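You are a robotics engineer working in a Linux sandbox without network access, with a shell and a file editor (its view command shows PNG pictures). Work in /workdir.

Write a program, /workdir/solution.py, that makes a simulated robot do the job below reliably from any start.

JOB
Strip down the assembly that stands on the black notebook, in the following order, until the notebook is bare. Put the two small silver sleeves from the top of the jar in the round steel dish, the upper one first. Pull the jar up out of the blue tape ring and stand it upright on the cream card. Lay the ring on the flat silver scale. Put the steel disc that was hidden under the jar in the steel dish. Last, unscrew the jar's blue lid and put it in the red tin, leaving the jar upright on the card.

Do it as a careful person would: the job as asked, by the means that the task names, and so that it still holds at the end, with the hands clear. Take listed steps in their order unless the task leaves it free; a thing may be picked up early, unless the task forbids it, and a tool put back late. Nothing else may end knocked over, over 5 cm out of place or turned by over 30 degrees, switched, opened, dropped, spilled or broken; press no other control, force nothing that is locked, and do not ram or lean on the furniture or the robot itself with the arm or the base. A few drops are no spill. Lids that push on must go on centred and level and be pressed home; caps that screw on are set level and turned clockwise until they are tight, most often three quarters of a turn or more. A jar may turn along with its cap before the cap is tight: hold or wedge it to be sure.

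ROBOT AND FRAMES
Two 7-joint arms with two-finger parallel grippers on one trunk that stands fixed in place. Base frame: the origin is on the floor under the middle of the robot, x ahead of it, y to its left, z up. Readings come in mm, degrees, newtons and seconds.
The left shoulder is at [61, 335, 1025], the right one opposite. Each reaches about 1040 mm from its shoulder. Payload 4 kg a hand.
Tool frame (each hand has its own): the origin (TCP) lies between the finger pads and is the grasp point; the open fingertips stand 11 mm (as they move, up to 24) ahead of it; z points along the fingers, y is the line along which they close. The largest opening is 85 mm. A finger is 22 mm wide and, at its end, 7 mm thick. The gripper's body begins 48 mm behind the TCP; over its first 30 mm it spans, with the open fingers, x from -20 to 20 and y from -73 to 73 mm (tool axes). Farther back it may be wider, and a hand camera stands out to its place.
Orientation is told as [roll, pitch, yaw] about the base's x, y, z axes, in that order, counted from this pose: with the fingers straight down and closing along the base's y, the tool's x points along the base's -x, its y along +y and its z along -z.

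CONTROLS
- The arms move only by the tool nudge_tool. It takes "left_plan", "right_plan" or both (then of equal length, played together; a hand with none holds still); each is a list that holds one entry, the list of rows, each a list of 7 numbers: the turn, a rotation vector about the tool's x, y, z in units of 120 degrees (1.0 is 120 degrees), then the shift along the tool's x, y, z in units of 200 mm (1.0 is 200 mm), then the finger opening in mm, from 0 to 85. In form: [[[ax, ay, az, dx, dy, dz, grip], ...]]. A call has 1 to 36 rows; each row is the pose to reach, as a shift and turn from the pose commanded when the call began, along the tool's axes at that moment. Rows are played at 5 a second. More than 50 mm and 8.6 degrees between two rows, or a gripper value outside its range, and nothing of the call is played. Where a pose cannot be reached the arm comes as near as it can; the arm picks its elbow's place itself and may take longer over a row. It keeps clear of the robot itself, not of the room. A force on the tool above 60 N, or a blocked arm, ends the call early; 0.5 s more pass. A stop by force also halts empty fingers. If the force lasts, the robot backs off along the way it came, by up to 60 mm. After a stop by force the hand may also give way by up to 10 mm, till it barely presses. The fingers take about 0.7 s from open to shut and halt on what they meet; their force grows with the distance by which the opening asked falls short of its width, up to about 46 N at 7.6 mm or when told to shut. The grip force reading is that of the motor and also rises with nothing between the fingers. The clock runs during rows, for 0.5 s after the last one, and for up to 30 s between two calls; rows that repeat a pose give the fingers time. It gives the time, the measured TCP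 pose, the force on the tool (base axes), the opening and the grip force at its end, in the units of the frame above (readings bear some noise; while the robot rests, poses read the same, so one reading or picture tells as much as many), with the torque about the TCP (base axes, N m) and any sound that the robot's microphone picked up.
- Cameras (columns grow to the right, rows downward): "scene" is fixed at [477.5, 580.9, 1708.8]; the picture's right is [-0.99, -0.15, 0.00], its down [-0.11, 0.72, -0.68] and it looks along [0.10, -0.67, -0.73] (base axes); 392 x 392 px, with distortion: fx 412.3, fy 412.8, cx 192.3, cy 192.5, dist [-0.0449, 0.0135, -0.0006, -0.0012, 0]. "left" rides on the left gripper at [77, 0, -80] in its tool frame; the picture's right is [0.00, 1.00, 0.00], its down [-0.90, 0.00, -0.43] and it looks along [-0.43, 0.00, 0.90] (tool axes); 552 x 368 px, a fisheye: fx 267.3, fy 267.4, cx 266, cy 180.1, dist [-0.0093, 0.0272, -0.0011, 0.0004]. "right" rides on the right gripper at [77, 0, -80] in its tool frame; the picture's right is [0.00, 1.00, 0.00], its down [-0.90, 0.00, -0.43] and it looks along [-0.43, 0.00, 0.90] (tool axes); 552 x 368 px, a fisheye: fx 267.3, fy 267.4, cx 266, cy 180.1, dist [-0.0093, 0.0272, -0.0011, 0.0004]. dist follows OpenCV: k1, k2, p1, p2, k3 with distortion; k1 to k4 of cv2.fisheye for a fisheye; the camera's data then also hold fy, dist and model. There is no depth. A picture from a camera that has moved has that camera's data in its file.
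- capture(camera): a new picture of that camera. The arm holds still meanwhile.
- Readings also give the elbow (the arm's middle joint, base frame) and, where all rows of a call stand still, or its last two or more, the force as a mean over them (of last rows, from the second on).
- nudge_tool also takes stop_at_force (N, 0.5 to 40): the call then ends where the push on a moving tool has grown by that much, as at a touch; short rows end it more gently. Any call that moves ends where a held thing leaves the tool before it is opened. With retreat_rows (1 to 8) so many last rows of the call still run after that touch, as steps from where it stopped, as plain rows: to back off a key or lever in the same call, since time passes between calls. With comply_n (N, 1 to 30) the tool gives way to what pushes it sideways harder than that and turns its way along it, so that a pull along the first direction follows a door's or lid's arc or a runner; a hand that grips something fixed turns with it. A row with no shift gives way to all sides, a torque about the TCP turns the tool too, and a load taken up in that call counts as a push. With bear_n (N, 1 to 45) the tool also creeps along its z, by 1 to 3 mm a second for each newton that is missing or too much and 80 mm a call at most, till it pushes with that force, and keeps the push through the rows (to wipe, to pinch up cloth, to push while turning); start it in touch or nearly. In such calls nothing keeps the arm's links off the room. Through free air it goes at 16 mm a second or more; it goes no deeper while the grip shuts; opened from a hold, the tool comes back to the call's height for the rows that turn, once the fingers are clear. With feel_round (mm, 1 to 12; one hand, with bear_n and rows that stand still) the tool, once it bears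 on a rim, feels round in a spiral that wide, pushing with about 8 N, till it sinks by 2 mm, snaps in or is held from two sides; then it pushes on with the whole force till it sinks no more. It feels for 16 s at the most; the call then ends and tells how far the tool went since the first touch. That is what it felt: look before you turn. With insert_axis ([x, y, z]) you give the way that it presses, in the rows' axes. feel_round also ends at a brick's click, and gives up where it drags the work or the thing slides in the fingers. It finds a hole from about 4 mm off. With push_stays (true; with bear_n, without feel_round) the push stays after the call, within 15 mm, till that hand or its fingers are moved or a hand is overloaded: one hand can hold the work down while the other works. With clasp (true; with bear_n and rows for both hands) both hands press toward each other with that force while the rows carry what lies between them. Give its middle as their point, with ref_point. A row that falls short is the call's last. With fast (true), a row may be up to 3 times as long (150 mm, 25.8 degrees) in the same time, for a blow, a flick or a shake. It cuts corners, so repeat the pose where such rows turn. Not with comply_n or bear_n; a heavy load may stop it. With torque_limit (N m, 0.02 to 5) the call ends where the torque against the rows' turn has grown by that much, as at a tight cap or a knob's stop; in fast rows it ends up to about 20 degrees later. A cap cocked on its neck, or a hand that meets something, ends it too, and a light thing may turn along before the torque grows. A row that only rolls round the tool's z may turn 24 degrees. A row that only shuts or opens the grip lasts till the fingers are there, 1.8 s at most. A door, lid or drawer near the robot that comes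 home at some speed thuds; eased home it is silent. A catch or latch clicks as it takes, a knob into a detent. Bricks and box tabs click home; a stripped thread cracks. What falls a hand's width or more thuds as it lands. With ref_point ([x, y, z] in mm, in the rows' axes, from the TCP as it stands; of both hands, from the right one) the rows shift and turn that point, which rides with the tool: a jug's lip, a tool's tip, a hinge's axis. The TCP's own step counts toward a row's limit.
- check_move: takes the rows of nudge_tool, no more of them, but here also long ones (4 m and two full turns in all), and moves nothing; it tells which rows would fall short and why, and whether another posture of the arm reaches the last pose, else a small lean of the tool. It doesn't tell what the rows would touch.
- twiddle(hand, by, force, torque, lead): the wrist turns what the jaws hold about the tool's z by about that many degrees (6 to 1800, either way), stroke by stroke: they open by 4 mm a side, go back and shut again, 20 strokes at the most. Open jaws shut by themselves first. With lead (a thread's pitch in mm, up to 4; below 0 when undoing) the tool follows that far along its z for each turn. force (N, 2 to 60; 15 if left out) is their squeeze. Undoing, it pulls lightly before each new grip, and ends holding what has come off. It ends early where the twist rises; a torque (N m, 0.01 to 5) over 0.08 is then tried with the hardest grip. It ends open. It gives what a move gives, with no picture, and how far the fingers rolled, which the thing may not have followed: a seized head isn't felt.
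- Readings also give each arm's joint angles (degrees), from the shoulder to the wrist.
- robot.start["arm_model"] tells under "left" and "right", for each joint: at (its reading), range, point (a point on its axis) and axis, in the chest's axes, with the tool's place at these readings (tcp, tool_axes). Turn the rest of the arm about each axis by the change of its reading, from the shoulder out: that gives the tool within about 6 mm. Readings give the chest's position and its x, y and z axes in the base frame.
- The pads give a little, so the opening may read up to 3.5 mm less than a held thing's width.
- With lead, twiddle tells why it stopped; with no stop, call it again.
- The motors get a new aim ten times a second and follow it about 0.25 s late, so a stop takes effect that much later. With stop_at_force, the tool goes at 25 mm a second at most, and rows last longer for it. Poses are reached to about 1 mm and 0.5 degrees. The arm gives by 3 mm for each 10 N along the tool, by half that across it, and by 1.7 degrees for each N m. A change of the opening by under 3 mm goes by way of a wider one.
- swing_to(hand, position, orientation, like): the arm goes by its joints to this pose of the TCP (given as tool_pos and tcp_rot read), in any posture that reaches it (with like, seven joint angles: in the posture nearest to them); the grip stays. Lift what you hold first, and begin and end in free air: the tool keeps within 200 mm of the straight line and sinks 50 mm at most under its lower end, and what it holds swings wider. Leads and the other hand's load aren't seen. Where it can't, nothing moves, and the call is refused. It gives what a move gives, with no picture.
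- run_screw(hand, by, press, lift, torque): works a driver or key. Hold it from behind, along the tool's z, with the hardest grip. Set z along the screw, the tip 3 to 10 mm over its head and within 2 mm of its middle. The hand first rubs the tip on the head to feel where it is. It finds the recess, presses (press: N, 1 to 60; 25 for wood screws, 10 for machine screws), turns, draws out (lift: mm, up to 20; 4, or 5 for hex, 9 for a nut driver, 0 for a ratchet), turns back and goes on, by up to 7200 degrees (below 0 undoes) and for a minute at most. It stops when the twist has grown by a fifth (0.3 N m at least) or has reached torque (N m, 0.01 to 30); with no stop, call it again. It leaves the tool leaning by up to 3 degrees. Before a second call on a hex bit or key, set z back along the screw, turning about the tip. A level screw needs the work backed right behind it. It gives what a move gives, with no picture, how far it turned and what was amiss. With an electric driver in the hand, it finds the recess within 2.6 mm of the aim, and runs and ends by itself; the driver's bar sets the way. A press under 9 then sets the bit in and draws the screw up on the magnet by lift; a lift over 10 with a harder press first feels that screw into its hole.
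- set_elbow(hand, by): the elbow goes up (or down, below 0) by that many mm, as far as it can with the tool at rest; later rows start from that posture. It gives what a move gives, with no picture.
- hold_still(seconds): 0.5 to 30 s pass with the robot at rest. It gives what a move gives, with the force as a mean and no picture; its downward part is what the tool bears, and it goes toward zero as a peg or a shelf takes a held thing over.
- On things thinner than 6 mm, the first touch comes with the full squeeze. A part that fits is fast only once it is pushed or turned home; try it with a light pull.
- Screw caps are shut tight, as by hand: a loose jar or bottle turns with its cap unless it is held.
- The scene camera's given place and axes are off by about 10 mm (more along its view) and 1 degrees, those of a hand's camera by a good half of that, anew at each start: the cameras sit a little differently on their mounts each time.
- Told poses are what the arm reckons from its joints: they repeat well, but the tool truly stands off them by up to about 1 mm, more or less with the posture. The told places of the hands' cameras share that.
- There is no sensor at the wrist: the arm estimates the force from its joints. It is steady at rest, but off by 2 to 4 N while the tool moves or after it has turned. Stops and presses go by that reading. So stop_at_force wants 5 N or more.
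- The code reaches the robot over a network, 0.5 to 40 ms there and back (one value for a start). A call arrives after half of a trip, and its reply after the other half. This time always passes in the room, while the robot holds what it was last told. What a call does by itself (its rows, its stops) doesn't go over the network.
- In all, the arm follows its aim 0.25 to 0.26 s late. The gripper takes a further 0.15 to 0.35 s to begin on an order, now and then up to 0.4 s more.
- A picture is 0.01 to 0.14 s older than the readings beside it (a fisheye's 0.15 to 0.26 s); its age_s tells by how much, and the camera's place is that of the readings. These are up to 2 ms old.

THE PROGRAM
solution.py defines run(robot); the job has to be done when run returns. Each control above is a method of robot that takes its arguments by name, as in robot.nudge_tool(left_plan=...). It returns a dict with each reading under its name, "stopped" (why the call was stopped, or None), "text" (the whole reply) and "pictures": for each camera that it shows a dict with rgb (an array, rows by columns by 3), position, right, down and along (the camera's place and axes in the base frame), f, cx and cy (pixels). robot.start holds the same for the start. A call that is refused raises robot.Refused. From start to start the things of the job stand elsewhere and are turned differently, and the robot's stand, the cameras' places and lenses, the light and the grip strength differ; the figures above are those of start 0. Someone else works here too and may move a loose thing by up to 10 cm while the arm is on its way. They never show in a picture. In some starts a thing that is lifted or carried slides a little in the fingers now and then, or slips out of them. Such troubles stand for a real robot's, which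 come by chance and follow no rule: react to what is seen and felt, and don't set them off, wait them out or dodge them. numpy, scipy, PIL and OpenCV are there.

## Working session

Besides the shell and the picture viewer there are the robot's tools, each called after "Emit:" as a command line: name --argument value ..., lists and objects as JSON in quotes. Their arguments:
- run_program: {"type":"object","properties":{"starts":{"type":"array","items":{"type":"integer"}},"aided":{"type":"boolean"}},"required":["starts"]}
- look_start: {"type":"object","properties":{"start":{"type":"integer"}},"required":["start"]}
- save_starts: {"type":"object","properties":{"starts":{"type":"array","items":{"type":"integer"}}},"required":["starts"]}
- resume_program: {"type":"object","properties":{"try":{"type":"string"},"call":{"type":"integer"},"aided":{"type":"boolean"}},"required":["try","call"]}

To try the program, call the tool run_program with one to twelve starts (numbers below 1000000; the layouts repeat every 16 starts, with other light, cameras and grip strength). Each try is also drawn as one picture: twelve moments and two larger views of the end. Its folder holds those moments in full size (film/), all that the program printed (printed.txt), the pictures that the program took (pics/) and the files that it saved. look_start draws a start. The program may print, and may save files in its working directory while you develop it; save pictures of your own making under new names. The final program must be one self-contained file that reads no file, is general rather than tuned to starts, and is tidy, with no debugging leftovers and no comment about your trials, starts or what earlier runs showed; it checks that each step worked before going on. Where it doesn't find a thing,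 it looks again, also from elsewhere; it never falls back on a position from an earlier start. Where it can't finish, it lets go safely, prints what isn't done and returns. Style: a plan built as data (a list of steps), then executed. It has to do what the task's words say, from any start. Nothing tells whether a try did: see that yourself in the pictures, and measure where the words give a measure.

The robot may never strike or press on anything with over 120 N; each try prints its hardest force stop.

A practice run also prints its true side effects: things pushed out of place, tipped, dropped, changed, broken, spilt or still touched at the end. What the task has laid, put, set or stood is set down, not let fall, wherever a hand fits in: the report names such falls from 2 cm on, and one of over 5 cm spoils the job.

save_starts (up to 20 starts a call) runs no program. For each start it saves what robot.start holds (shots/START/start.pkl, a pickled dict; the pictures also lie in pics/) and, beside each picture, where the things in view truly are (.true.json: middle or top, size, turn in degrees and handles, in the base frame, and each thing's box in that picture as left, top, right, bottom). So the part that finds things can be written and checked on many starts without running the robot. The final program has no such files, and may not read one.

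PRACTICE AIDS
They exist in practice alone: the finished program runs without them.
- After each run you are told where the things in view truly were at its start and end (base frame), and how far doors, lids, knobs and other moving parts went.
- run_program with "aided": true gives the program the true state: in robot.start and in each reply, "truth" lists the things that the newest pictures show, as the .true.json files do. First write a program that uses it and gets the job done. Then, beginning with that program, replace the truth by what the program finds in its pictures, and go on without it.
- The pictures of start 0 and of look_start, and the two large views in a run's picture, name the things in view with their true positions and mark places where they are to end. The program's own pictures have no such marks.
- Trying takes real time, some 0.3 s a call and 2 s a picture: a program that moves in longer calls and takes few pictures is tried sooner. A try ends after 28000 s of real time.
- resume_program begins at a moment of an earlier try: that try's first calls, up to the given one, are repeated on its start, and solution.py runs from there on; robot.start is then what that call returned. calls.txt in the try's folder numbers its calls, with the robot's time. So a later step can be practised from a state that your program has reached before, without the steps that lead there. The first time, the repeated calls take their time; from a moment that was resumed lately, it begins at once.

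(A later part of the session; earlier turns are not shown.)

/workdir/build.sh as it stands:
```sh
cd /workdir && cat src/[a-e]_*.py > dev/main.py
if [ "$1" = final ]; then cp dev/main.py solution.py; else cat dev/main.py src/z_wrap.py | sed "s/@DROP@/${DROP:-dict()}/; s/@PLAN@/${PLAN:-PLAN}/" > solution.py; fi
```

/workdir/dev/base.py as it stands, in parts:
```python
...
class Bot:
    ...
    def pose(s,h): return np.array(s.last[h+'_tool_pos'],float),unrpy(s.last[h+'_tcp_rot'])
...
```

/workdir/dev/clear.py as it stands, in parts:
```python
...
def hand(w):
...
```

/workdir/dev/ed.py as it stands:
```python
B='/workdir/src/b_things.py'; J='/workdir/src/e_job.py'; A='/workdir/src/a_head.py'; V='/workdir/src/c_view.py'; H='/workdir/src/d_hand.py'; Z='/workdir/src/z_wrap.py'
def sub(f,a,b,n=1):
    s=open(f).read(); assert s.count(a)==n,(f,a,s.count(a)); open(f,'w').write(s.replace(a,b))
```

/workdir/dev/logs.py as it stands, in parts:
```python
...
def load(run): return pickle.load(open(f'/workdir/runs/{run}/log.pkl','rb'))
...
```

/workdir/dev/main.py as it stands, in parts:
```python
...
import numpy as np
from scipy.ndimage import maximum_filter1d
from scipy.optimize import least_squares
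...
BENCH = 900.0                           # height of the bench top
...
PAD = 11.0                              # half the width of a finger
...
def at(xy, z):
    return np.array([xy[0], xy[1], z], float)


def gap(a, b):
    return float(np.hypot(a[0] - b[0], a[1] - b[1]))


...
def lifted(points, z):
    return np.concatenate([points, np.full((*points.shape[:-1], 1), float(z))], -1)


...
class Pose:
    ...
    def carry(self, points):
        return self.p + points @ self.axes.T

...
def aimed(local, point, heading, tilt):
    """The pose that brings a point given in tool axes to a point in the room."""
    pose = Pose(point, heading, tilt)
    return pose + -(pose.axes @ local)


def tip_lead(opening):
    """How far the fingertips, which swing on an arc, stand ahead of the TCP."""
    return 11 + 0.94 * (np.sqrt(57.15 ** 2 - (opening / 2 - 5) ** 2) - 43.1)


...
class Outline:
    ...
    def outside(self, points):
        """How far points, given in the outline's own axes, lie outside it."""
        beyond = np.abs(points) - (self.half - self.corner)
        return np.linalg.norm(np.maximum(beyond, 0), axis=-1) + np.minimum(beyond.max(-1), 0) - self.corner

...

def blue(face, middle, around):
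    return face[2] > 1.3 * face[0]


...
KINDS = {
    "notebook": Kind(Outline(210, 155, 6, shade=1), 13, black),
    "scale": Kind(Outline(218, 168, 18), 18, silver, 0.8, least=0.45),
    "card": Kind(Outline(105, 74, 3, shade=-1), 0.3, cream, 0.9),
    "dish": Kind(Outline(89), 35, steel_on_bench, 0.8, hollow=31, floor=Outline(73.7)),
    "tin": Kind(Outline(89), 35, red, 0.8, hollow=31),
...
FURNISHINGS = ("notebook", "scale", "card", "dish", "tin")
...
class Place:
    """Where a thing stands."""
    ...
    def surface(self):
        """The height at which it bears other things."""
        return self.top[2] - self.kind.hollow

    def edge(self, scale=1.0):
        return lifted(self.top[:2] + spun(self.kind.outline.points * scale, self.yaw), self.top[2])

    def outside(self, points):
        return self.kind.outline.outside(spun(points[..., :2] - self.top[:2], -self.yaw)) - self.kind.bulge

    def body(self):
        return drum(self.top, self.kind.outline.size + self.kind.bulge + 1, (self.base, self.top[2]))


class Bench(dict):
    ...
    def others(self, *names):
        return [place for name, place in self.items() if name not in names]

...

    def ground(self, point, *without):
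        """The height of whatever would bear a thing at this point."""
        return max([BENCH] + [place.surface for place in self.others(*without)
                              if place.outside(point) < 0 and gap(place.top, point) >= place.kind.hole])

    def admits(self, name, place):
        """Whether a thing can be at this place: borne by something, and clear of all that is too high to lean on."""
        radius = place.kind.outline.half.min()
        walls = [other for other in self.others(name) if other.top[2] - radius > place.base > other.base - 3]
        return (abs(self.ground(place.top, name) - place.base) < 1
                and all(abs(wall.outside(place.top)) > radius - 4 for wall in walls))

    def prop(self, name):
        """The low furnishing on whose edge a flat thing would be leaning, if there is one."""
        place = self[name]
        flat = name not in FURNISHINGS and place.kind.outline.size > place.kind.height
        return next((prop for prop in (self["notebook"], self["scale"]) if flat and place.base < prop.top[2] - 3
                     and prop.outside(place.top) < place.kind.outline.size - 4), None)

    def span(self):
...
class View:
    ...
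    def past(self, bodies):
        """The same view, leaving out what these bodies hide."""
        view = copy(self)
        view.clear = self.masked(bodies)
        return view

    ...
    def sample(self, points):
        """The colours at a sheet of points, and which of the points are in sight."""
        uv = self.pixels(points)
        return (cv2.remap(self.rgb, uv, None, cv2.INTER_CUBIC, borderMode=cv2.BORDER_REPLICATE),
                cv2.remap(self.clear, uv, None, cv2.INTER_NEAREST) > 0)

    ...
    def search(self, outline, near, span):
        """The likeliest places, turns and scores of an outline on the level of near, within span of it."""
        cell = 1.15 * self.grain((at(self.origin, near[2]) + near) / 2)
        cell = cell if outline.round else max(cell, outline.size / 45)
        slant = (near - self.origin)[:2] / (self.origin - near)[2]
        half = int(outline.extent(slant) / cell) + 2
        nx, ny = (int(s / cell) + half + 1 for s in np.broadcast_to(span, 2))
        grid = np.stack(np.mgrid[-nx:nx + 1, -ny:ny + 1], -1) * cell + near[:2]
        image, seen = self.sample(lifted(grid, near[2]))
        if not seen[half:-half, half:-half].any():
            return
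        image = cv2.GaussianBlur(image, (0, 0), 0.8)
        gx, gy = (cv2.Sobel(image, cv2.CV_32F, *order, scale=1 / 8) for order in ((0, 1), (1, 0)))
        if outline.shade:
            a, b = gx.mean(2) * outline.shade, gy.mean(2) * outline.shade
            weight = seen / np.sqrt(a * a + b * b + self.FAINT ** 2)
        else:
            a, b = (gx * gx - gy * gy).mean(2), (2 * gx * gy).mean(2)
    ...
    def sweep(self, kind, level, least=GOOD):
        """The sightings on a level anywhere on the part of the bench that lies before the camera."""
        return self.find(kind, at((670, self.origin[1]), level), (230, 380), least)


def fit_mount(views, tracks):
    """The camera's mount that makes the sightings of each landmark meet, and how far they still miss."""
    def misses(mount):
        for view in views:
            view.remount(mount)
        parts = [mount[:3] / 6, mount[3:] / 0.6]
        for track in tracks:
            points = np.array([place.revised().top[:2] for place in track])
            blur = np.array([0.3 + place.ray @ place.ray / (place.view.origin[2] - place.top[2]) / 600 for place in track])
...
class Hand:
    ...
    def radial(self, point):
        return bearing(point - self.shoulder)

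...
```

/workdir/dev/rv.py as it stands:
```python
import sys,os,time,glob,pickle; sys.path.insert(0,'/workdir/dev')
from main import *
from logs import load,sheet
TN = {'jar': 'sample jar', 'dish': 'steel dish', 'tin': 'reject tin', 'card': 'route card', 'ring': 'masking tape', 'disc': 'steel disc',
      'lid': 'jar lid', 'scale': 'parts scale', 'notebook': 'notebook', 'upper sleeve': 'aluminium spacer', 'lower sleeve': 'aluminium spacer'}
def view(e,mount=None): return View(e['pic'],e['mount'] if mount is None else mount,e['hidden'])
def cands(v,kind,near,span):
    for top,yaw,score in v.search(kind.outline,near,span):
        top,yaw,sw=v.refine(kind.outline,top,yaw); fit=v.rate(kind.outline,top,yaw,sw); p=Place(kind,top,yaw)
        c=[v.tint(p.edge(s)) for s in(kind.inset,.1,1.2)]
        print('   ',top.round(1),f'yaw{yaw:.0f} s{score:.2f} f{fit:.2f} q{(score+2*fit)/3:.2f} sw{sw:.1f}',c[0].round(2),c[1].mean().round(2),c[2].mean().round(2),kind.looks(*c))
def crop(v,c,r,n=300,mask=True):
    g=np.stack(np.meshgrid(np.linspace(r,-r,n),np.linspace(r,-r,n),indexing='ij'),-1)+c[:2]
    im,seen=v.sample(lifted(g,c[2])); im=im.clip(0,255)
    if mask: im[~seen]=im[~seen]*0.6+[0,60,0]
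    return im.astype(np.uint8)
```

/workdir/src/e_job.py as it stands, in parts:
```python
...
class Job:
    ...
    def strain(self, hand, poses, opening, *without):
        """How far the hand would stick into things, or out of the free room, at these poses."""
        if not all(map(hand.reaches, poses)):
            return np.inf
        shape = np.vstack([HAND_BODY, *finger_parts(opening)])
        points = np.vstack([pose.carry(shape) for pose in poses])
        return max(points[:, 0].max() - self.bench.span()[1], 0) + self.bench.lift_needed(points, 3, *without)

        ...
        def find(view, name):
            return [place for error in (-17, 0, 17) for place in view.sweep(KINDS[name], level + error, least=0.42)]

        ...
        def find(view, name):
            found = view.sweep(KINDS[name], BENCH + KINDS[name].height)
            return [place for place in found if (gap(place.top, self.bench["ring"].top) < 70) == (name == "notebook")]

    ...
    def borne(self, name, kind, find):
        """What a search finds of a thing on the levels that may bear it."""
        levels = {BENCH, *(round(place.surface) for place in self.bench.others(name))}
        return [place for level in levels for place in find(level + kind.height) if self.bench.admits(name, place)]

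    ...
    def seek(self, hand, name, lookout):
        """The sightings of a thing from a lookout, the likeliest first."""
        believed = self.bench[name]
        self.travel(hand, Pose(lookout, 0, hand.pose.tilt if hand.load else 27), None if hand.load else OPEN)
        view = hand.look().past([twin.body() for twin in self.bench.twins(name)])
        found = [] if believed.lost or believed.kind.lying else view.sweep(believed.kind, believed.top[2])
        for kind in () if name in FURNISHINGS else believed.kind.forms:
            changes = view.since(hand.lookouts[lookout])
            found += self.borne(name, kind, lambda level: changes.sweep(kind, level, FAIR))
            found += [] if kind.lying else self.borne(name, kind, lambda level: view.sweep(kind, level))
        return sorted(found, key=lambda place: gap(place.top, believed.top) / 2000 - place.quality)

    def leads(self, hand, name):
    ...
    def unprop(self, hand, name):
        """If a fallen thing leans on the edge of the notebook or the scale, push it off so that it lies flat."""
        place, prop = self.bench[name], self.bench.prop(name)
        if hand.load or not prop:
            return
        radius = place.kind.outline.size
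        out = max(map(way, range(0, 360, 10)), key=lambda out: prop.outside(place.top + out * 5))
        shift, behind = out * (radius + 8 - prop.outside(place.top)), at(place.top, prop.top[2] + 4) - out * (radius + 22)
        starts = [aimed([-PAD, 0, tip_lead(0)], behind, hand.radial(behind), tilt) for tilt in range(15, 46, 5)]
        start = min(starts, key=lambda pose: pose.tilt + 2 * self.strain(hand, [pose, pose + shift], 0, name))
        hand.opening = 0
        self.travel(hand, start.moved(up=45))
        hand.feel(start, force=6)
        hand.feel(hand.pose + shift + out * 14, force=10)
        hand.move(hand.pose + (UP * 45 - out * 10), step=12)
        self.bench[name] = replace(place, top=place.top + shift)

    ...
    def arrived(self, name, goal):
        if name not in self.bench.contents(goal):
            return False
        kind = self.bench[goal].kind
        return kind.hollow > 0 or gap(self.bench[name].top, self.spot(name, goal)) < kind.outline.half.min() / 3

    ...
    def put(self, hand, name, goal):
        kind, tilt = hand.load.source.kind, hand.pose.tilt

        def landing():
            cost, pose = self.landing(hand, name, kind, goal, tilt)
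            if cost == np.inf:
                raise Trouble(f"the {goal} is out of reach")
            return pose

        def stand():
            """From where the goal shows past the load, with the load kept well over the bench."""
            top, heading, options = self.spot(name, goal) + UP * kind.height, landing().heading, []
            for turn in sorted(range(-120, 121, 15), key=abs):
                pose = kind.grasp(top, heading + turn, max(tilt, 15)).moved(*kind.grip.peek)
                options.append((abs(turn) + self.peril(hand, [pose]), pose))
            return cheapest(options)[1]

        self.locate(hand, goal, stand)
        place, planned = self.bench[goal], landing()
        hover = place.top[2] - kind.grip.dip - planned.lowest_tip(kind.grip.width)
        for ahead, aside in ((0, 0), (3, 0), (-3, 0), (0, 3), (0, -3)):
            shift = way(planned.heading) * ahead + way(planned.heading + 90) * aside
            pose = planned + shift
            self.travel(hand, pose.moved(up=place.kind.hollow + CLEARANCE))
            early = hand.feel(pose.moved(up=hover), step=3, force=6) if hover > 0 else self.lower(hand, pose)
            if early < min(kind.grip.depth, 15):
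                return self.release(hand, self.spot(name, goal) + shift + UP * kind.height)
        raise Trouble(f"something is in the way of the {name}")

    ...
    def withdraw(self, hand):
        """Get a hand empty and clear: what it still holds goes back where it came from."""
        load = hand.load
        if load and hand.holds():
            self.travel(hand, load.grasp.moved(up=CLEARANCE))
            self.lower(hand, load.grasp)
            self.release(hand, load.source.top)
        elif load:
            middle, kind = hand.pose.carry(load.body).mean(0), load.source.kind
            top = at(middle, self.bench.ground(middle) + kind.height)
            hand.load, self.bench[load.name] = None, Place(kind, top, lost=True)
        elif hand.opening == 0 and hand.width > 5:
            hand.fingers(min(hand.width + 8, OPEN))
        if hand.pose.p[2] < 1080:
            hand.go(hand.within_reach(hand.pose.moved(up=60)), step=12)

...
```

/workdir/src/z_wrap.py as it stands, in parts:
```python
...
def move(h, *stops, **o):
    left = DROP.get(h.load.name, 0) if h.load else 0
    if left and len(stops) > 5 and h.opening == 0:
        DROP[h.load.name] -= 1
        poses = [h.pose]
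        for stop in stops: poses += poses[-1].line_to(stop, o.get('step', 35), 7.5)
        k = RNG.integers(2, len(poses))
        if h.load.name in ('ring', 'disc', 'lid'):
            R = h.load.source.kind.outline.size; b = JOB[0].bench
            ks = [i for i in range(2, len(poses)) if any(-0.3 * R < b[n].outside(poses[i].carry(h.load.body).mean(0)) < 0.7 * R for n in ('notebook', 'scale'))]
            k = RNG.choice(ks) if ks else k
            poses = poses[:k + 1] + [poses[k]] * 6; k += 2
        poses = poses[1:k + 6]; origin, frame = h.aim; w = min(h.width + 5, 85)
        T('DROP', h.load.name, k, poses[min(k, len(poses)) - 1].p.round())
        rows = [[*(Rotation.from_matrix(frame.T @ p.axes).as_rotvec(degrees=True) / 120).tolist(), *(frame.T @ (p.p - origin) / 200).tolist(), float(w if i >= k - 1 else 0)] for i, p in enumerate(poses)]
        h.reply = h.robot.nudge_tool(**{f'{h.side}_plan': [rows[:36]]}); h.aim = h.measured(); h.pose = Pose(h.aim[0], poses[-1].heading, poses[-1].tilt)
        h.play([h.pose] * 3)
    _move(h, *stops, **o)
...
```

View /workdir/m1.png

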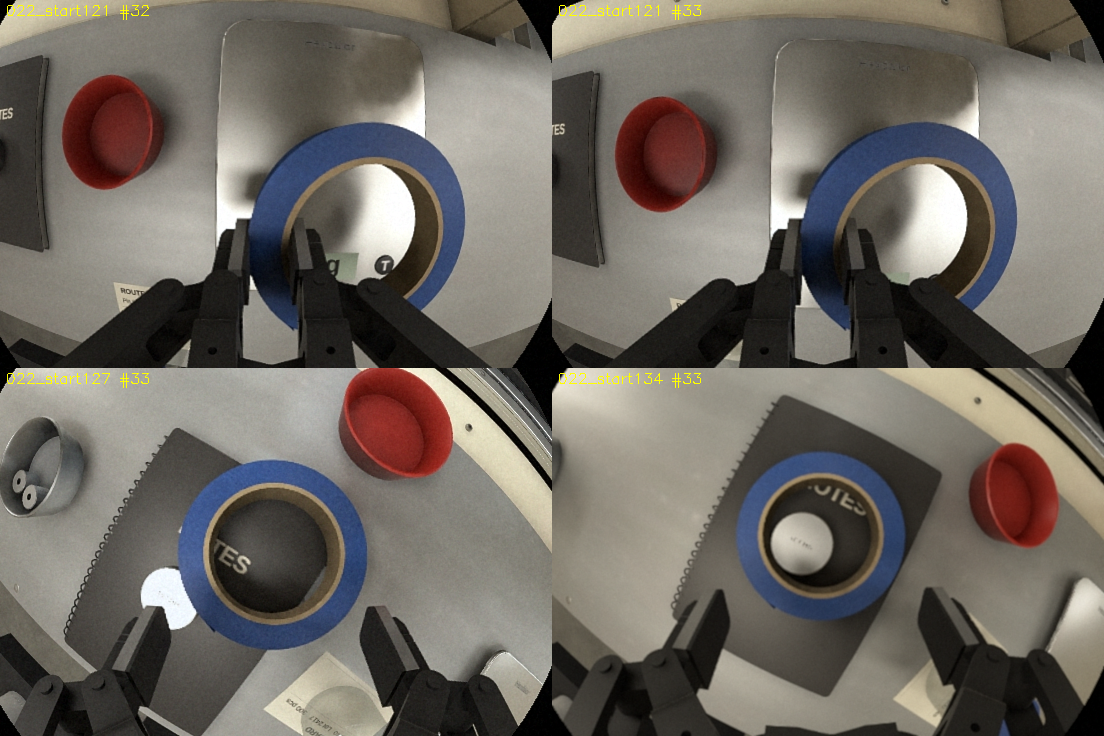

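```bash
cd /workdir && python3 - <<'E'
import sys; sys.path.insert(0,'dev')
from ed import *
sub(V,"        if not seen[half:-half, half:-half].any():","        if not seen.any():")
sub(V,'''        return self.find(kind, at((670, self.origin[1]), level), (230, 380), least)
''','''        return self.find(kind, at((670, self.origin[1]), level), (230, 380), least)

    def blotches(self, kind):
        """Where the bench shows enough blue for a blue thing that lies too much askew to show its outline."""
        grid = np.stack(np.mgrid[440:880:3, -380:380:3], -1) + [0, self.origin[1]]
        colours, seen = self.sample(lifted(grid, BENCH + 30))
        patches, count = label(binary_opening(seen & blue(np.moveaxis(colours / self.white, -1, 0)), iterations=2))
        circles = [cv2.minEnclosingCircle(grid[patches == k + 1].astype(np.float32)) for k in range(count)]
        return [Place(kind, at(middle, BENCH + kind.height)) for middle, radius in circles
                if 0.7 < radius / kind.outline.size < 1.4]
''')
sub(A,"from scipy.ndimage import maximum_filter1d","from scipy.ndimage import binary_opening, label, maximum_filter1d")
sub(B,"def blue(face, middle, around):","def blue(face, *_):")
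sub(B,'''        return self.top[2] - self.kind.hollow

''','''        return self.top[2] - self.kind.hollow

    def level_for(self, kind):
        """The height at which it bears a thing of this kind, which may be too large to go into it."""
        return self.top[2] if kind.outline.size > self.kind.outline.size else self.surface

''')
sub(B,'''    def ground(self, point, *without):
        """The height of whatever would bear a thing at this point."""
        return max([BENCH] + [place.surface for place in self.others(*without)
                              if place.outside(point) < 0 and gap(place.top, point) >= place.kind.hole])
''','''    def ground(self, kind, point, *without):
        """The height of whatever would bear a thing of this kind at this point."""
        return max([BENCH] + [place.level_for(kind) for place in self.others(*without) if place.outside(point) < 0
                              and gap(place.top, point) >= place.kind.hole and place.kind.outline.size > kind.hole])
''')
sub(B,"abs(self.ground(place.top, name) - place.base)","abs(self.ground(place.kind, place.top, name) - place.base)")
sub(J,"self.bench.ground(middle)","self.bench.ground(kind, middle)")
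sub(J,"round(place.surface) for place","round(place.level_for(kind)) for place")
sub(B,'''        """The low furnishing on whose edge a flat thing would be leaning, if there is one."""
        place = self[name]
        flat = name not in FURNISHINGS and place.kind.outline.size > place.kind.height
        return next((prop for prop in (self["notebook"], self["scale"]) if flat and place.base < prop.top[2] - 3
                     and prop.outside(place.top) < place.kind.outline.size - 4), None)
''','''        """The highest furnishing on whose edge a flat thing would be leaning, if there is one."""
        place, radius = self[name], self[name].kind.outline.size
        props = [prop for prop in map(self.get, FURNISHINGS)
                 if place.base < prop.level_for(place.kind) - 5 or prop.outside(place.top) > 0
                 if place.base < prop.top[2] - 5 and prop.outside(place.top) < radius - 4]
        flat = name not in FURNISHINGS and radius > place.kind.height
        return max(props, key=lambda prop: prop.top[2]) if flat and props else None
''')
sub(J,'''        return sorted(found, key=lambda place: gap(place.top, believed.top) / 2000 - place.quality)
''','''        if believed.kind.looks is blue:
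            blues = [place.body() for place in self.bench.others(name) if place.kind.looks is blue]
            found += view.past(blues).blotches(believed.kind)
        return sorted(found, key=lambda place: gap(place.top, believed.top) / 2000 - place.quality)
''')
sub(J,'''"""If a fallen thing leans on the edge of the notebook or the scale, push it off so that it lies flat."""''','''"""If a fallen thing leans on the edge of another, push it off so that it lies flat."""''')
sub(J,'''        starts = [aimed([-PAD, 0, tip_lead(0)], behind, hand.radial(behind), tilt) for tilt in range(15, 46, 5)]
        start = min(starts, key=lambda pose: pose.tilt + 2 * self.strain(hand, [pose, pose + shift], 0, name))
''','''        starts = [aimed([-PAD, 0, tip_lead(0)], behind, hand.radial(behind) + turn, tilt)
                  for turn in (0, 40, -40, 80, -80) for tilt in range(15, 46, 5)]
        start = min(starts, key=lambda pose: pose.tilt + 2 * self.strain(hand, [pose, pose + shift], 0, name))
''')
sub(J,"kind.outline.half.min() / 3","kind.outline.half.min() / 4")
sub(J,"if early < min(kind.grip.depth, 15):","if early < min(kind.grip.depth, 18):")
sub(Z,"for n in ('notebook', 'scale'))]","for n in ('notebook', 'scale', 'tin', 'dish'))]")
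sub(Z,"            k = RNG.choice(ks) if ks else k\n            poses = poses[:k + 1] + [poses[k]] * 6; k += 2","            ks = [i for i in ks if b['tin'].outside(poses[i].carry(h.load.body).mean(0)) < 0.7 * R] or ks\n            k = RNG.choice(ks) if ks and RNG.random() < 0.6 else k\n            poses = poses[:k + 1] + [poses[k]] * 6; k += 2")
E
sh build.sh; python3 - <<'E'
import sys; sys.path.insert(0,'/workdir/dev')
from rv import *
L=load('022_start121')
for i in (32,33):
    v=view(L[i]); print(i); cands(v,KINDS['scale'],np.array([709,-310,918.]),12)
for run,name,idx in (('021_start117','lid',range(50,53)),('021_start118','lid',range(50,53)),('018_start100','ring',(34,37,38)),('021_start114','ring',(32,33,34)),('016_start77','ring',(32,33,34))):
    L=load(run)
    for i in idx:
        e=L[i]; b=e['seek'][2]; blues=[Place(KINDS[n],b[n][0]).body() for n in ('ring','jar') if n!=name and not(name=='lid' and n=='jar')]
        print(run,i,[p.top.round().tolist() for p in view(e).past(blues).blotches(KINDS[name])],[(t['centre'],t['tilt']) for t in e['truth'] if t['name']==TN[name]])
E
```

```text
32
    [ 708.5 -310.7  918. ] yaw0 s0.67 f0.73 q0.71 sw-0.1 [0.66 0.62 0.58] 0.0 0.8 True
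33
    [ 709.2 -310.6  918. ] yaw0 s0.62 f0.64 q0.63 sw-0.2 [0.58 0.56 0.53] 0.0 0.76 True
021_start117 50 [[674.0, -28.0, 915.0]] [([673.0, -29.0, 927.0], 121)]
021_start117 51 [[674.0, -29.0, 915.0]] [([673.0, -29.0, 927.0], 121)]
021_start117 52 [[672.0, -54.0, 915.0]] []
021_start118 50 [[742.0, -179.0, 915.0]] [([742.0, -179.0, 927.0], 121)]
021_start118 51 [[742.0, -180.0, 915.0]] [([742.0, -179.0, 927.0], 121)]
021_start118 52 [[743.0, -181.0, 915.0]] [([742.0, -179.0, 927.0], 121)]
018_start100 34 [[537.0, -163.0, 925.0]] [([539.0, -163.0, 928.0], 16)]
018_start100 37 [[542.0, -164.0, 925.0]] [([539.0, -163.0, 928.0], 16)]
018_start100 38 [[550.0, -171.0, 925.0]] [([539.0, -163.0, 928.0], 16)]
021_start114 32 [[642.0, 47.0, 925.0]] [([641.0, 47.0, 921.0], 9)]Traceback (most recent call last):
  File "<stdin>", line 9, in <module>
KeyError: 'seek'
```

```bash
cd /workdir && ls && wc -l src/*.py && cat build.sh
```

```text
__pycache__
build.sh
dev
m1.png
m2.png
m_scene.png
pics
runs
shots
solution.py
src
start0
summ.py
  126 src/a_head.py
  257 src/b_things.py
  206 src/c_view.py
  134 src/d_hand.py
  586 src/e_job.py
  109 src/z_wrap.py
 1418 total
cd /workdir && cat src/[a-e]_*.py > dev/main.py
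if [ "$1" = final ]; then cp dev/main.py solution.py; else cat dev/main.py src/z_wrap.py | sed "s/@DROP@/${DROP:-dict()}/; s/@PLAN@/${PLAN:-PLAN}/" > solution.py; fi
```

```bash
cd /workdir && cat src/a_head.py src/b_things.py
```

```text
"""Strip down the assembly on the notebook: sleeves, jar, tape ring, disc, and last the jar's lid.

The things are found by their outlines in the hand cameras' pictures. The job is the list PLAN at
the end of this file. Lengths are in mm, angles in degrees, places in the robot's base frame.
"""
from copy import copy
from dataclasses import dataclass, replace
from itertools import islice
from typing import Callable

import cv2
import numpy as np
from scipy.ndimage import binary_opening, label, maximum_filter1d
from scipy.optimize import least_squares
from scipy.spatial.transform import Rotation

BENCH = 900.0                           # height of the bench top
UP = np.array([0.0, 0.0, 1.0])
PAD = 11.0                              # half the width of a finger
OPEN = 85.0
LENS = np.array([77.0, 0.0, -80.0])     # a hand camera's place and line of sight, in tool axes
SIGHT = np.array([-0.43, 0.0, 0.90])
FAIR, GOOD = 0.4, 0.57                  # quality of a sighting that is worth a closer look, and that is trusted
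TRIES = 7                               # at each step of the plan


class Trouble(Exception):
    """A step cannot go on as planned."""


# ---------------------------------------------------------------------------------------- geometry

def way(heading):
    return np.array([np.cos(np.radians(heading)), np.sin(np.radians(heading)), 0.0])


def bearing(v):
    return float(np.degrees(np.arctan2(v[1], v[0])))


def at(xy, z):
    return np.array([xy[0], xy[1], z], float)


def gap(a, b):
    return float(np.hypot(a[0] - b[0], a[1] - b[1]))


def spun(points, yaw):
    c, s, _ = way(yaw)
    return points @ np.array([[c, s], [-s, c]])


def lifted(points, z):
    return np.concatenate([points, np.full((*points.shape[:-1], 1), float(z))], -1)


def block(*spans):
    """A coarse grid of points that fills a box."""
    ticks = [np.linspace(a, b, int(np.ceil(abs(b - a) / 25)) + 1) for a, b in spans]
    return np.stack(np.meshgrid(*ticks), -1).reshape(-1, 3)


def drum(middle, radius, heights):
    """Rings of points round an upright axis."""
    return np.array([at(middle, z) + radius * way(a) for z in heights for a in range(0, 360, 20)])


class Pose:
    """A place of the TCP. The camera side faces the heading; the fingers lean that way by the tilt."""

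    def __init__(self, p, heading, tilt):
        self.p, self.heading, self.tilt = np.array(p, float), float(heading), float(tilt)
        cos, sin, _ = way(tilt)
        x, z = way(heading) * cos + UP * sin, way(heading) * sin - UP * cos
        self.axes = np.column_stack([x, way(heading - 90), z])

    def __add__(self, shift):
        return Pose(self.p + shift, self.heading, self.tilt)

    def moved(self, up=0.0, back=0.0):
        return self + (UP * up - way(self.heading) * back)

    def toward(self, other, part):
        return Pose(self.p + part * (other.p - self.p), self.heading + part * (other.heading - self.heading),
                    self.tilt + part * (other.tilt - self.tilt))

    def line_to(self, other, step, turn):
        """The poses after this one on the straight way to the other, at most a step and a turn apart."""
        swing = np.hypot(other.heading - self.heading, other.tilt - self.tilt)
        count = max(1, int(np.ceil(max(np.linalg.norm(other.p - self.p) / step, swing / turn))))
        return [self.toward(other, k / count) for k in range(1, count + 1)]

    def carry(self, points):
        return self.p + points @ self.axes.T

    def lowest_tip(self, opening):
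        return self.carry(np.array([-PAD, 0, tip_lead(opening)]))[2]


def aimed(local, point, heading, tilt):
    """The pose that brings a point given in tool axes to a point in the room."""
    pose = Pose(point, heading, tilt)
    return pose + -(pose.axes @ local)


def tip_lead(opening):
    """How far the fingertips, which swing on an arc, stand ahead of the TCP."""
    return 11 + 0.94 * (np.sqrt(57.15 ** 2 - (opening / 2 - 5) ** 2) - 43.1)


def finger_parts(opening):
    """The pads and links of both fingers as convex bodies, in tool axes."""
    side, tip = opening / 2, tip_lead(opening)
    knuckle = block((-13, 13), (side - 2, side + 17), (tip - 39, tip - 39))
    pad = np.vstack([knuckle, block((-13, 13), (side - 2, side + 9), (tip - 15, tip + 2))])
    link = np.vstack([knuckle, block((-8, 8), (side + 34, side + 34), (tip - 46, tip - 46)),
                      block((-20, 20), (5, 50), (-55, -55)), block((-8, 8), (76, 76), (-62, -62))])
    return [part * [1, sign, 1] for part in (pad, link) for sign in (1, -1)]


HAND_BODY = np.vstack([block((-53, 20), (-15, 15), (-120, -83)), block((60, 101), (-15, 15), (-105, -78)),
                       block((38, 87), (-50, 50), (-170, -142)), drum((0, 0), 38, (-100, -125)),
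                       drum((0, 0), 46, range(-330, -149, 30))])


# ------------------------------------------------------------------------------------------ things

class Outline:
    """A circle or a rectangle with round corners. Shade is 1 if it is darker inside, -1 if lighter."""
    reach = np.inf          # how far to either side its look stays the same

    def __init__(self, length, width=None, corner=0.0, shade=0):
        self.round, self.shade = width is None, shade
        self.half = np.array([length, width or length]) / 2
        self.corner = length / 2 if self.round else corner
        if self.round:
            self.normals = np.array([way(a)[:2] for a in range(-45, 315, 3)])
            self.points = self.normals * self.corner
        else:
            self.normals = np.repeat([way(a)[:2] for a in (0, 90, 180, 270)], 30, axis=0)
            along = spun(self.normals, 90) * np.tile(np.linspace(-1, 1, 30), 4)[:, None]
            self.points = self.normals * self.half + along * (self.half - corner)
        self.size = np.linalg.norm(self.points, axis=1).max()
        self.yaws = [0.0] if self.round else np.arange(0.0, 180.0, 3.0)

    def outside(self, points):
        """How far points, given in the outline's own axes, lie outside it."""
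        beyond = np.abs(points) - (self.half - self.corner)
        return np.linalg.norm(np.maximum(beyond, 0), axis=-1) + np.minimum(beyond.max(-1), 0) - self.corner

    def extent(self, slant):
        return self.size

    def posed(self, yaw, slant):
        """Its points and normals in the base's axes, as they show along a line of sight of this slant."""
        return spun(self.points, yaw), spun(self.normals, yaw)


class Barrel(Outline):
    """A shiny cylinder on its side. It shows as lengthwise stripes that stop at both its ends."""
    reach = 40.0

    def __init__(self, length, diameter):
        super().__init__(length, diameter)
        self.yaws = np.arange(0.0, 180.0, 10.0)
        run = np.linspace(-0.85, 0.85, 12)
        ends = [[(x, y) for y in run] for x in (1, 1, -1, -1)]
        stripes = [[(x, y) for x in run] for y in np.linspace(-1, 1, 6)]
        self.lines = np.array(ends + stripes) * self.half

    def extent(self, slant):
        return self.size + 2 * self.half[1] * np.linalg.norm(slant)

    def posed(self, yaw, slant):
        (lengthwise, crosswise), (x, y), radius = spun(slant, -yaw), np.moveaxis(self.lines, -1, 0), self.half[1]
        wide = np.hypot(1, crosswise)
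        bow = lengthwise * (np.sqrt(radius ** 2 - y ** 2) + crosswise * y) / wide
        lines = spun(np.stack([x + bow, y * wide], -1), yaw) - slant * radius
        normals = spun(np.gradient(lines, axis=1), 90).reshape(-1, 2)
        return lines.reshape(-1, 2), normals / np.linalg.norm(normals, axis=1, keepdims=True)


@dataclass(frozen=True)
class Grip:
    width: float            # of the thing between the pads
    depth: float            # of the fingertips under the thing's top
    wide: float             # opening to come down round it
    loose: float            # opening to let it go
    tilt: float             # least tilt of the hand
    peek: tuple             # how far above and short of a goal the camera sees the goal past the held thing
    ahead: float = 0.0      # of the thing's middle from the middle of the pads
    aside: float = 0.0      # of the pads from the thing's middle
    dip: float = np.inf     # how far the fingertips fit into a vessel beside the thing


@dataclass(frozen=True)
class Kind:
    outline: Outline        # of the top face
    height: float
    looks: Callable         # whether the colours of its face, its middle and its surroundings fit
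    inset: float = 0.85     # where the face's colour is read, as a part of the outline
    grip: Grip = None
    hollow: float = 0.0     # depth of a vessel
    floor: Outline = None   # of a vessel whose rim shows more than one edge
    hole: float = 0.0       # radius of a ring's hole
    bulge: float = 0.0      # by how much the body stands out past the top face
    least: float = GOOD     # quality that will do where the thing is expected

    @property
    def lying(self):
        return isinstance(self.outline, Barrel)

    @property
    def forms(self):
        """The ways in which the same thing may rest."""
        return SLEEVE_FORMS if self in SLEEVE_FORMS else (self,)

    def grasp(self, top, heading, tilt):
        """The pose that grips the thing, with the fingers' lower corners just clear of its support."""
        grip, lean = self.grip, np.sin(np.radians(tilt))
        ahead = min(grip.ahead, self.height / 2 / lean - PAD)
        depth = min(grip.depth, self.height - 1.3 - (PAD + ahead) * lean)
        return aimed([ahead, grip.aside, tip_lead(grip.width)], top - UP * depth, heading, tilt)


def grey(colour):
    return colour.max() < 1.45 * colour.min()


def blue(face, *_):
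    return face[2] > 1.3 * face[0]


def red(face, middle, around):
    return face[0] > 1.7 * face[1]


def black(face, middle, around):
    return face.mean() < 0.75 * around.mean()


def cream(face, middle, around):
    return face.mean() > 0.95 and grey(face)


def silver(face, middle, around):
    return face.mean() > 0.45 and grey(face)


def steel(face, middle, around):
    return grey(face)


def steel_on_bench(face, middle, around):
    return grey(face) and around.mean() > 0.55


def bored(face, middle, around):
    return grey(face) and middle.mean() < 0.85 * face.mean()


SLEEVE = Kind(Outline(21.2), 20, bored, 0.65, Grip(22, 12, 50, 28, tilt=12, peek=(60, 25)))
LYING_SLEEVE = Kind(Barrel(19, 21), 22, steel, 0.5, Grip(21, 17, 50, 28, tilt=12, peek=(60, 25), ahead=2), least=FAIR)
SLEEVE_FORMS = (SLEEVE, LYING_SLEEVE)
OPEN_JAR = Kind(Outline(50), 88, lambda *_: True, 0.7, Grip(64, 49, OPEN, OPEN, tilt=12, peek=(22, 70), ahead=-3), bulge=7)
KINDS = {
    "notebook": Kind(Outline(210, 155, 6, shade=1), 13, black),
    "scale": Kind(Outline(218, 168, 18), 18, silver, 0.8, least=0.45),
    "card": Kind(Outline(105, 74, 3, shade=-1), 0.3, cream, 0.9),
    "dish": Kind(Outline(89), 35, steel_on_bench, 0.8, hollow=31, floor=Outline(73.7)),
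    "tin": Kind(Outline(89), 35, red, 0.8, hollow=31),
    "ring": Kind(Outline(112), 25, blue, 0.87, Grip(19, 18, 30, 30, tilt=20, peek=(60, 55), aside=47.5), hole=38),
    "disc": Kind(Outline(44), 12, steel, 0.7, Grip(44, 9, 62, 47, tilt=7.5, peek=(60, 45), ahead=5.5)),
    "jar": Kind(Outline(54), 91, blue, 0.7, Grip(64, 52, OPEN, OPEN, tilt=12, peek=(22, 70), ahead=-3), bulge=5, least=0.5),
    "lid": Kind(Outline(54), 15, blue, 0.7, Grip(54, 8, 64, 57.5, tilt=12, peek=(60, 50), ahead=-4, dip=9.5)),
    "lower sleeve": SLEEVE,
    "upper sleeve": SLEEVE,
}
FURNISHINGS = ("notebook", "scale", "card", "dish", "tin")
STACK = ("disc", "jar", "lower sleeve", "upper sleeve")
SLEEVES = STACK[2:]


@dataclass(frozen=True)
class Place:
    """Where a thing stands."""
    kind: Kind
    top: np.ndarray         # middle of its top face
    yaw: float = 0.0
    quality: float = 0.0    # of the sighting, up to 1
    view: "View" = None     # the picture that showed it
    ray: np.ndarray = None  # the way to it in that camera's axes
    lost: bool = False      # it has fallen, and the place is only a guess

    def revised(self):
        """The same sighting under the camera's present mount."""
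        line = self.view.axes @ self.ray
        return replace(self, top=self.view.origin + line * (self.top[2] - self.view.origin[2]) / line[2])

    @property
    def base(self):
        return self.top[2] - self.kind.height

    @property
    def surface(self):
        """The height at which it bears other things."""
        return self.top[2] - self.kind.hollow

    def level_for(self, kind):
        """The height at which it bears a thing of this kind, which may be too large to go into it."""
        return self.top[2] if kind.outline.size > self.kind.outline.size else self.surface

    def edge(self, scale=1.0):
        return lifted(self.top[:2] + spun(self.kind.outline.points * scale, self.yaw), self.top[2])

    def outside(self, points):
        return self.kind.outline.outside(spun(points[..., :2] - self.top[:2], -self.yaw)) - self.kind.bulge

    def body(self):
        return drum(self.top, self.kind.outline.size + self.kind.bulge + 1, (self.base, self.top[2]))


class Bench(dict):
    """The places of the things that are not in a hand, by name."""

    def others(self, *names):
        return [place for name, place in self.items() if name not in names]

    def contents(self, goal):
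        return [name for name, place in self.items() if name not in FURNISHINGS and not place.lost
                and self[goal].outside(place.top) < 0 and abs(place.base - self[goal].surface) < 3]

    def twins(self, name):
        return [place for place in self.others(name) if place.kind in self[name].kind.forms]

    def stacked(self, point):
        """The parts whose middles lie on one upright line with the point."""
        return [name for name, place in self.items() if name not in FURNISHINGS and gap(place.top, point) < 12]

    def ground(self, kind, point, *without):
        """The height of whatever would bear a thing of this kind at this point."""
        return max([BENCH] + [place.level_for(kind) for place in self.others(*without) if place.outside(point) < 0
                              and gap(place.top, point) >= place.kind.hole and place.kind.outline.size > kind.hole])

    def admits(self, name, place):
        """Whether a thing can be at this place: borne by something, and clear of all that is too high to lean on."""
        radius = place.kind.outline.half.min()
        walls = [other for other in self.others(name) if other.top[2] - radius > place.base > other.base - 3]
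        return (abs(self.ground(place.kind, place.top, name) - place.base) < 1
                and all(abs(wall.outside(place.top)) > radius - 4 for wall in walls))

    def prop(self, name):
        """The highest furnishing on whose edge a flat thing would be leaning, if there is one."""
        place, radius = self[name], self[name].kind.outline.size
        props = [prop for prop in map(self.get, FURNISHINGS)
                 if place.base < prop.level_for(place.kind) - 5 or prop.outside(place.top) > 0
                 if place.base < prop.top[2] - 5 and prop.outside(place.top) < radius - 4]
        flat = name not in FURNISHINGS and radius > place.kind.height
        return max(props, key=lambda prop: prop.top[2]) if flat and props else None

    def span(self):
        """Between which x the bench is sure to be there and free: as far as things stand on it."""
        known = np.concatenate([[600.0, 700.0]] + [self[name].edge()[:, 0] for name in FURNISHINGS if name in self])
        return known.min(), known.max() + 5

    def lift_needed(self, points, margin, *without):
        """How far the points have to rise to clear all things by the margin."""
        lift = BENCH + margin - points[:, 2].min()
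        for place in self.others(*without):
            over = points[place.outside(points) < margin, 2]
            lift = max(lift, place.top[2] + margin - over.min(initial=np.inf))
        return max(lift, 0.0)

    def shift(self, name, found):
        """Note a new sighting; what is stacked with the thing has moved along with it."""
        old = self[name]
        if abs(old.top[2] - found.top[2]) < 1 and not old.lost:
            for other in self.contents(name) if name in FURNISHINGS else self.stacked(old.top):
                self[other] = replace(self[other], top=self[other].top + found.top - old.top)
        self[name] = found
```

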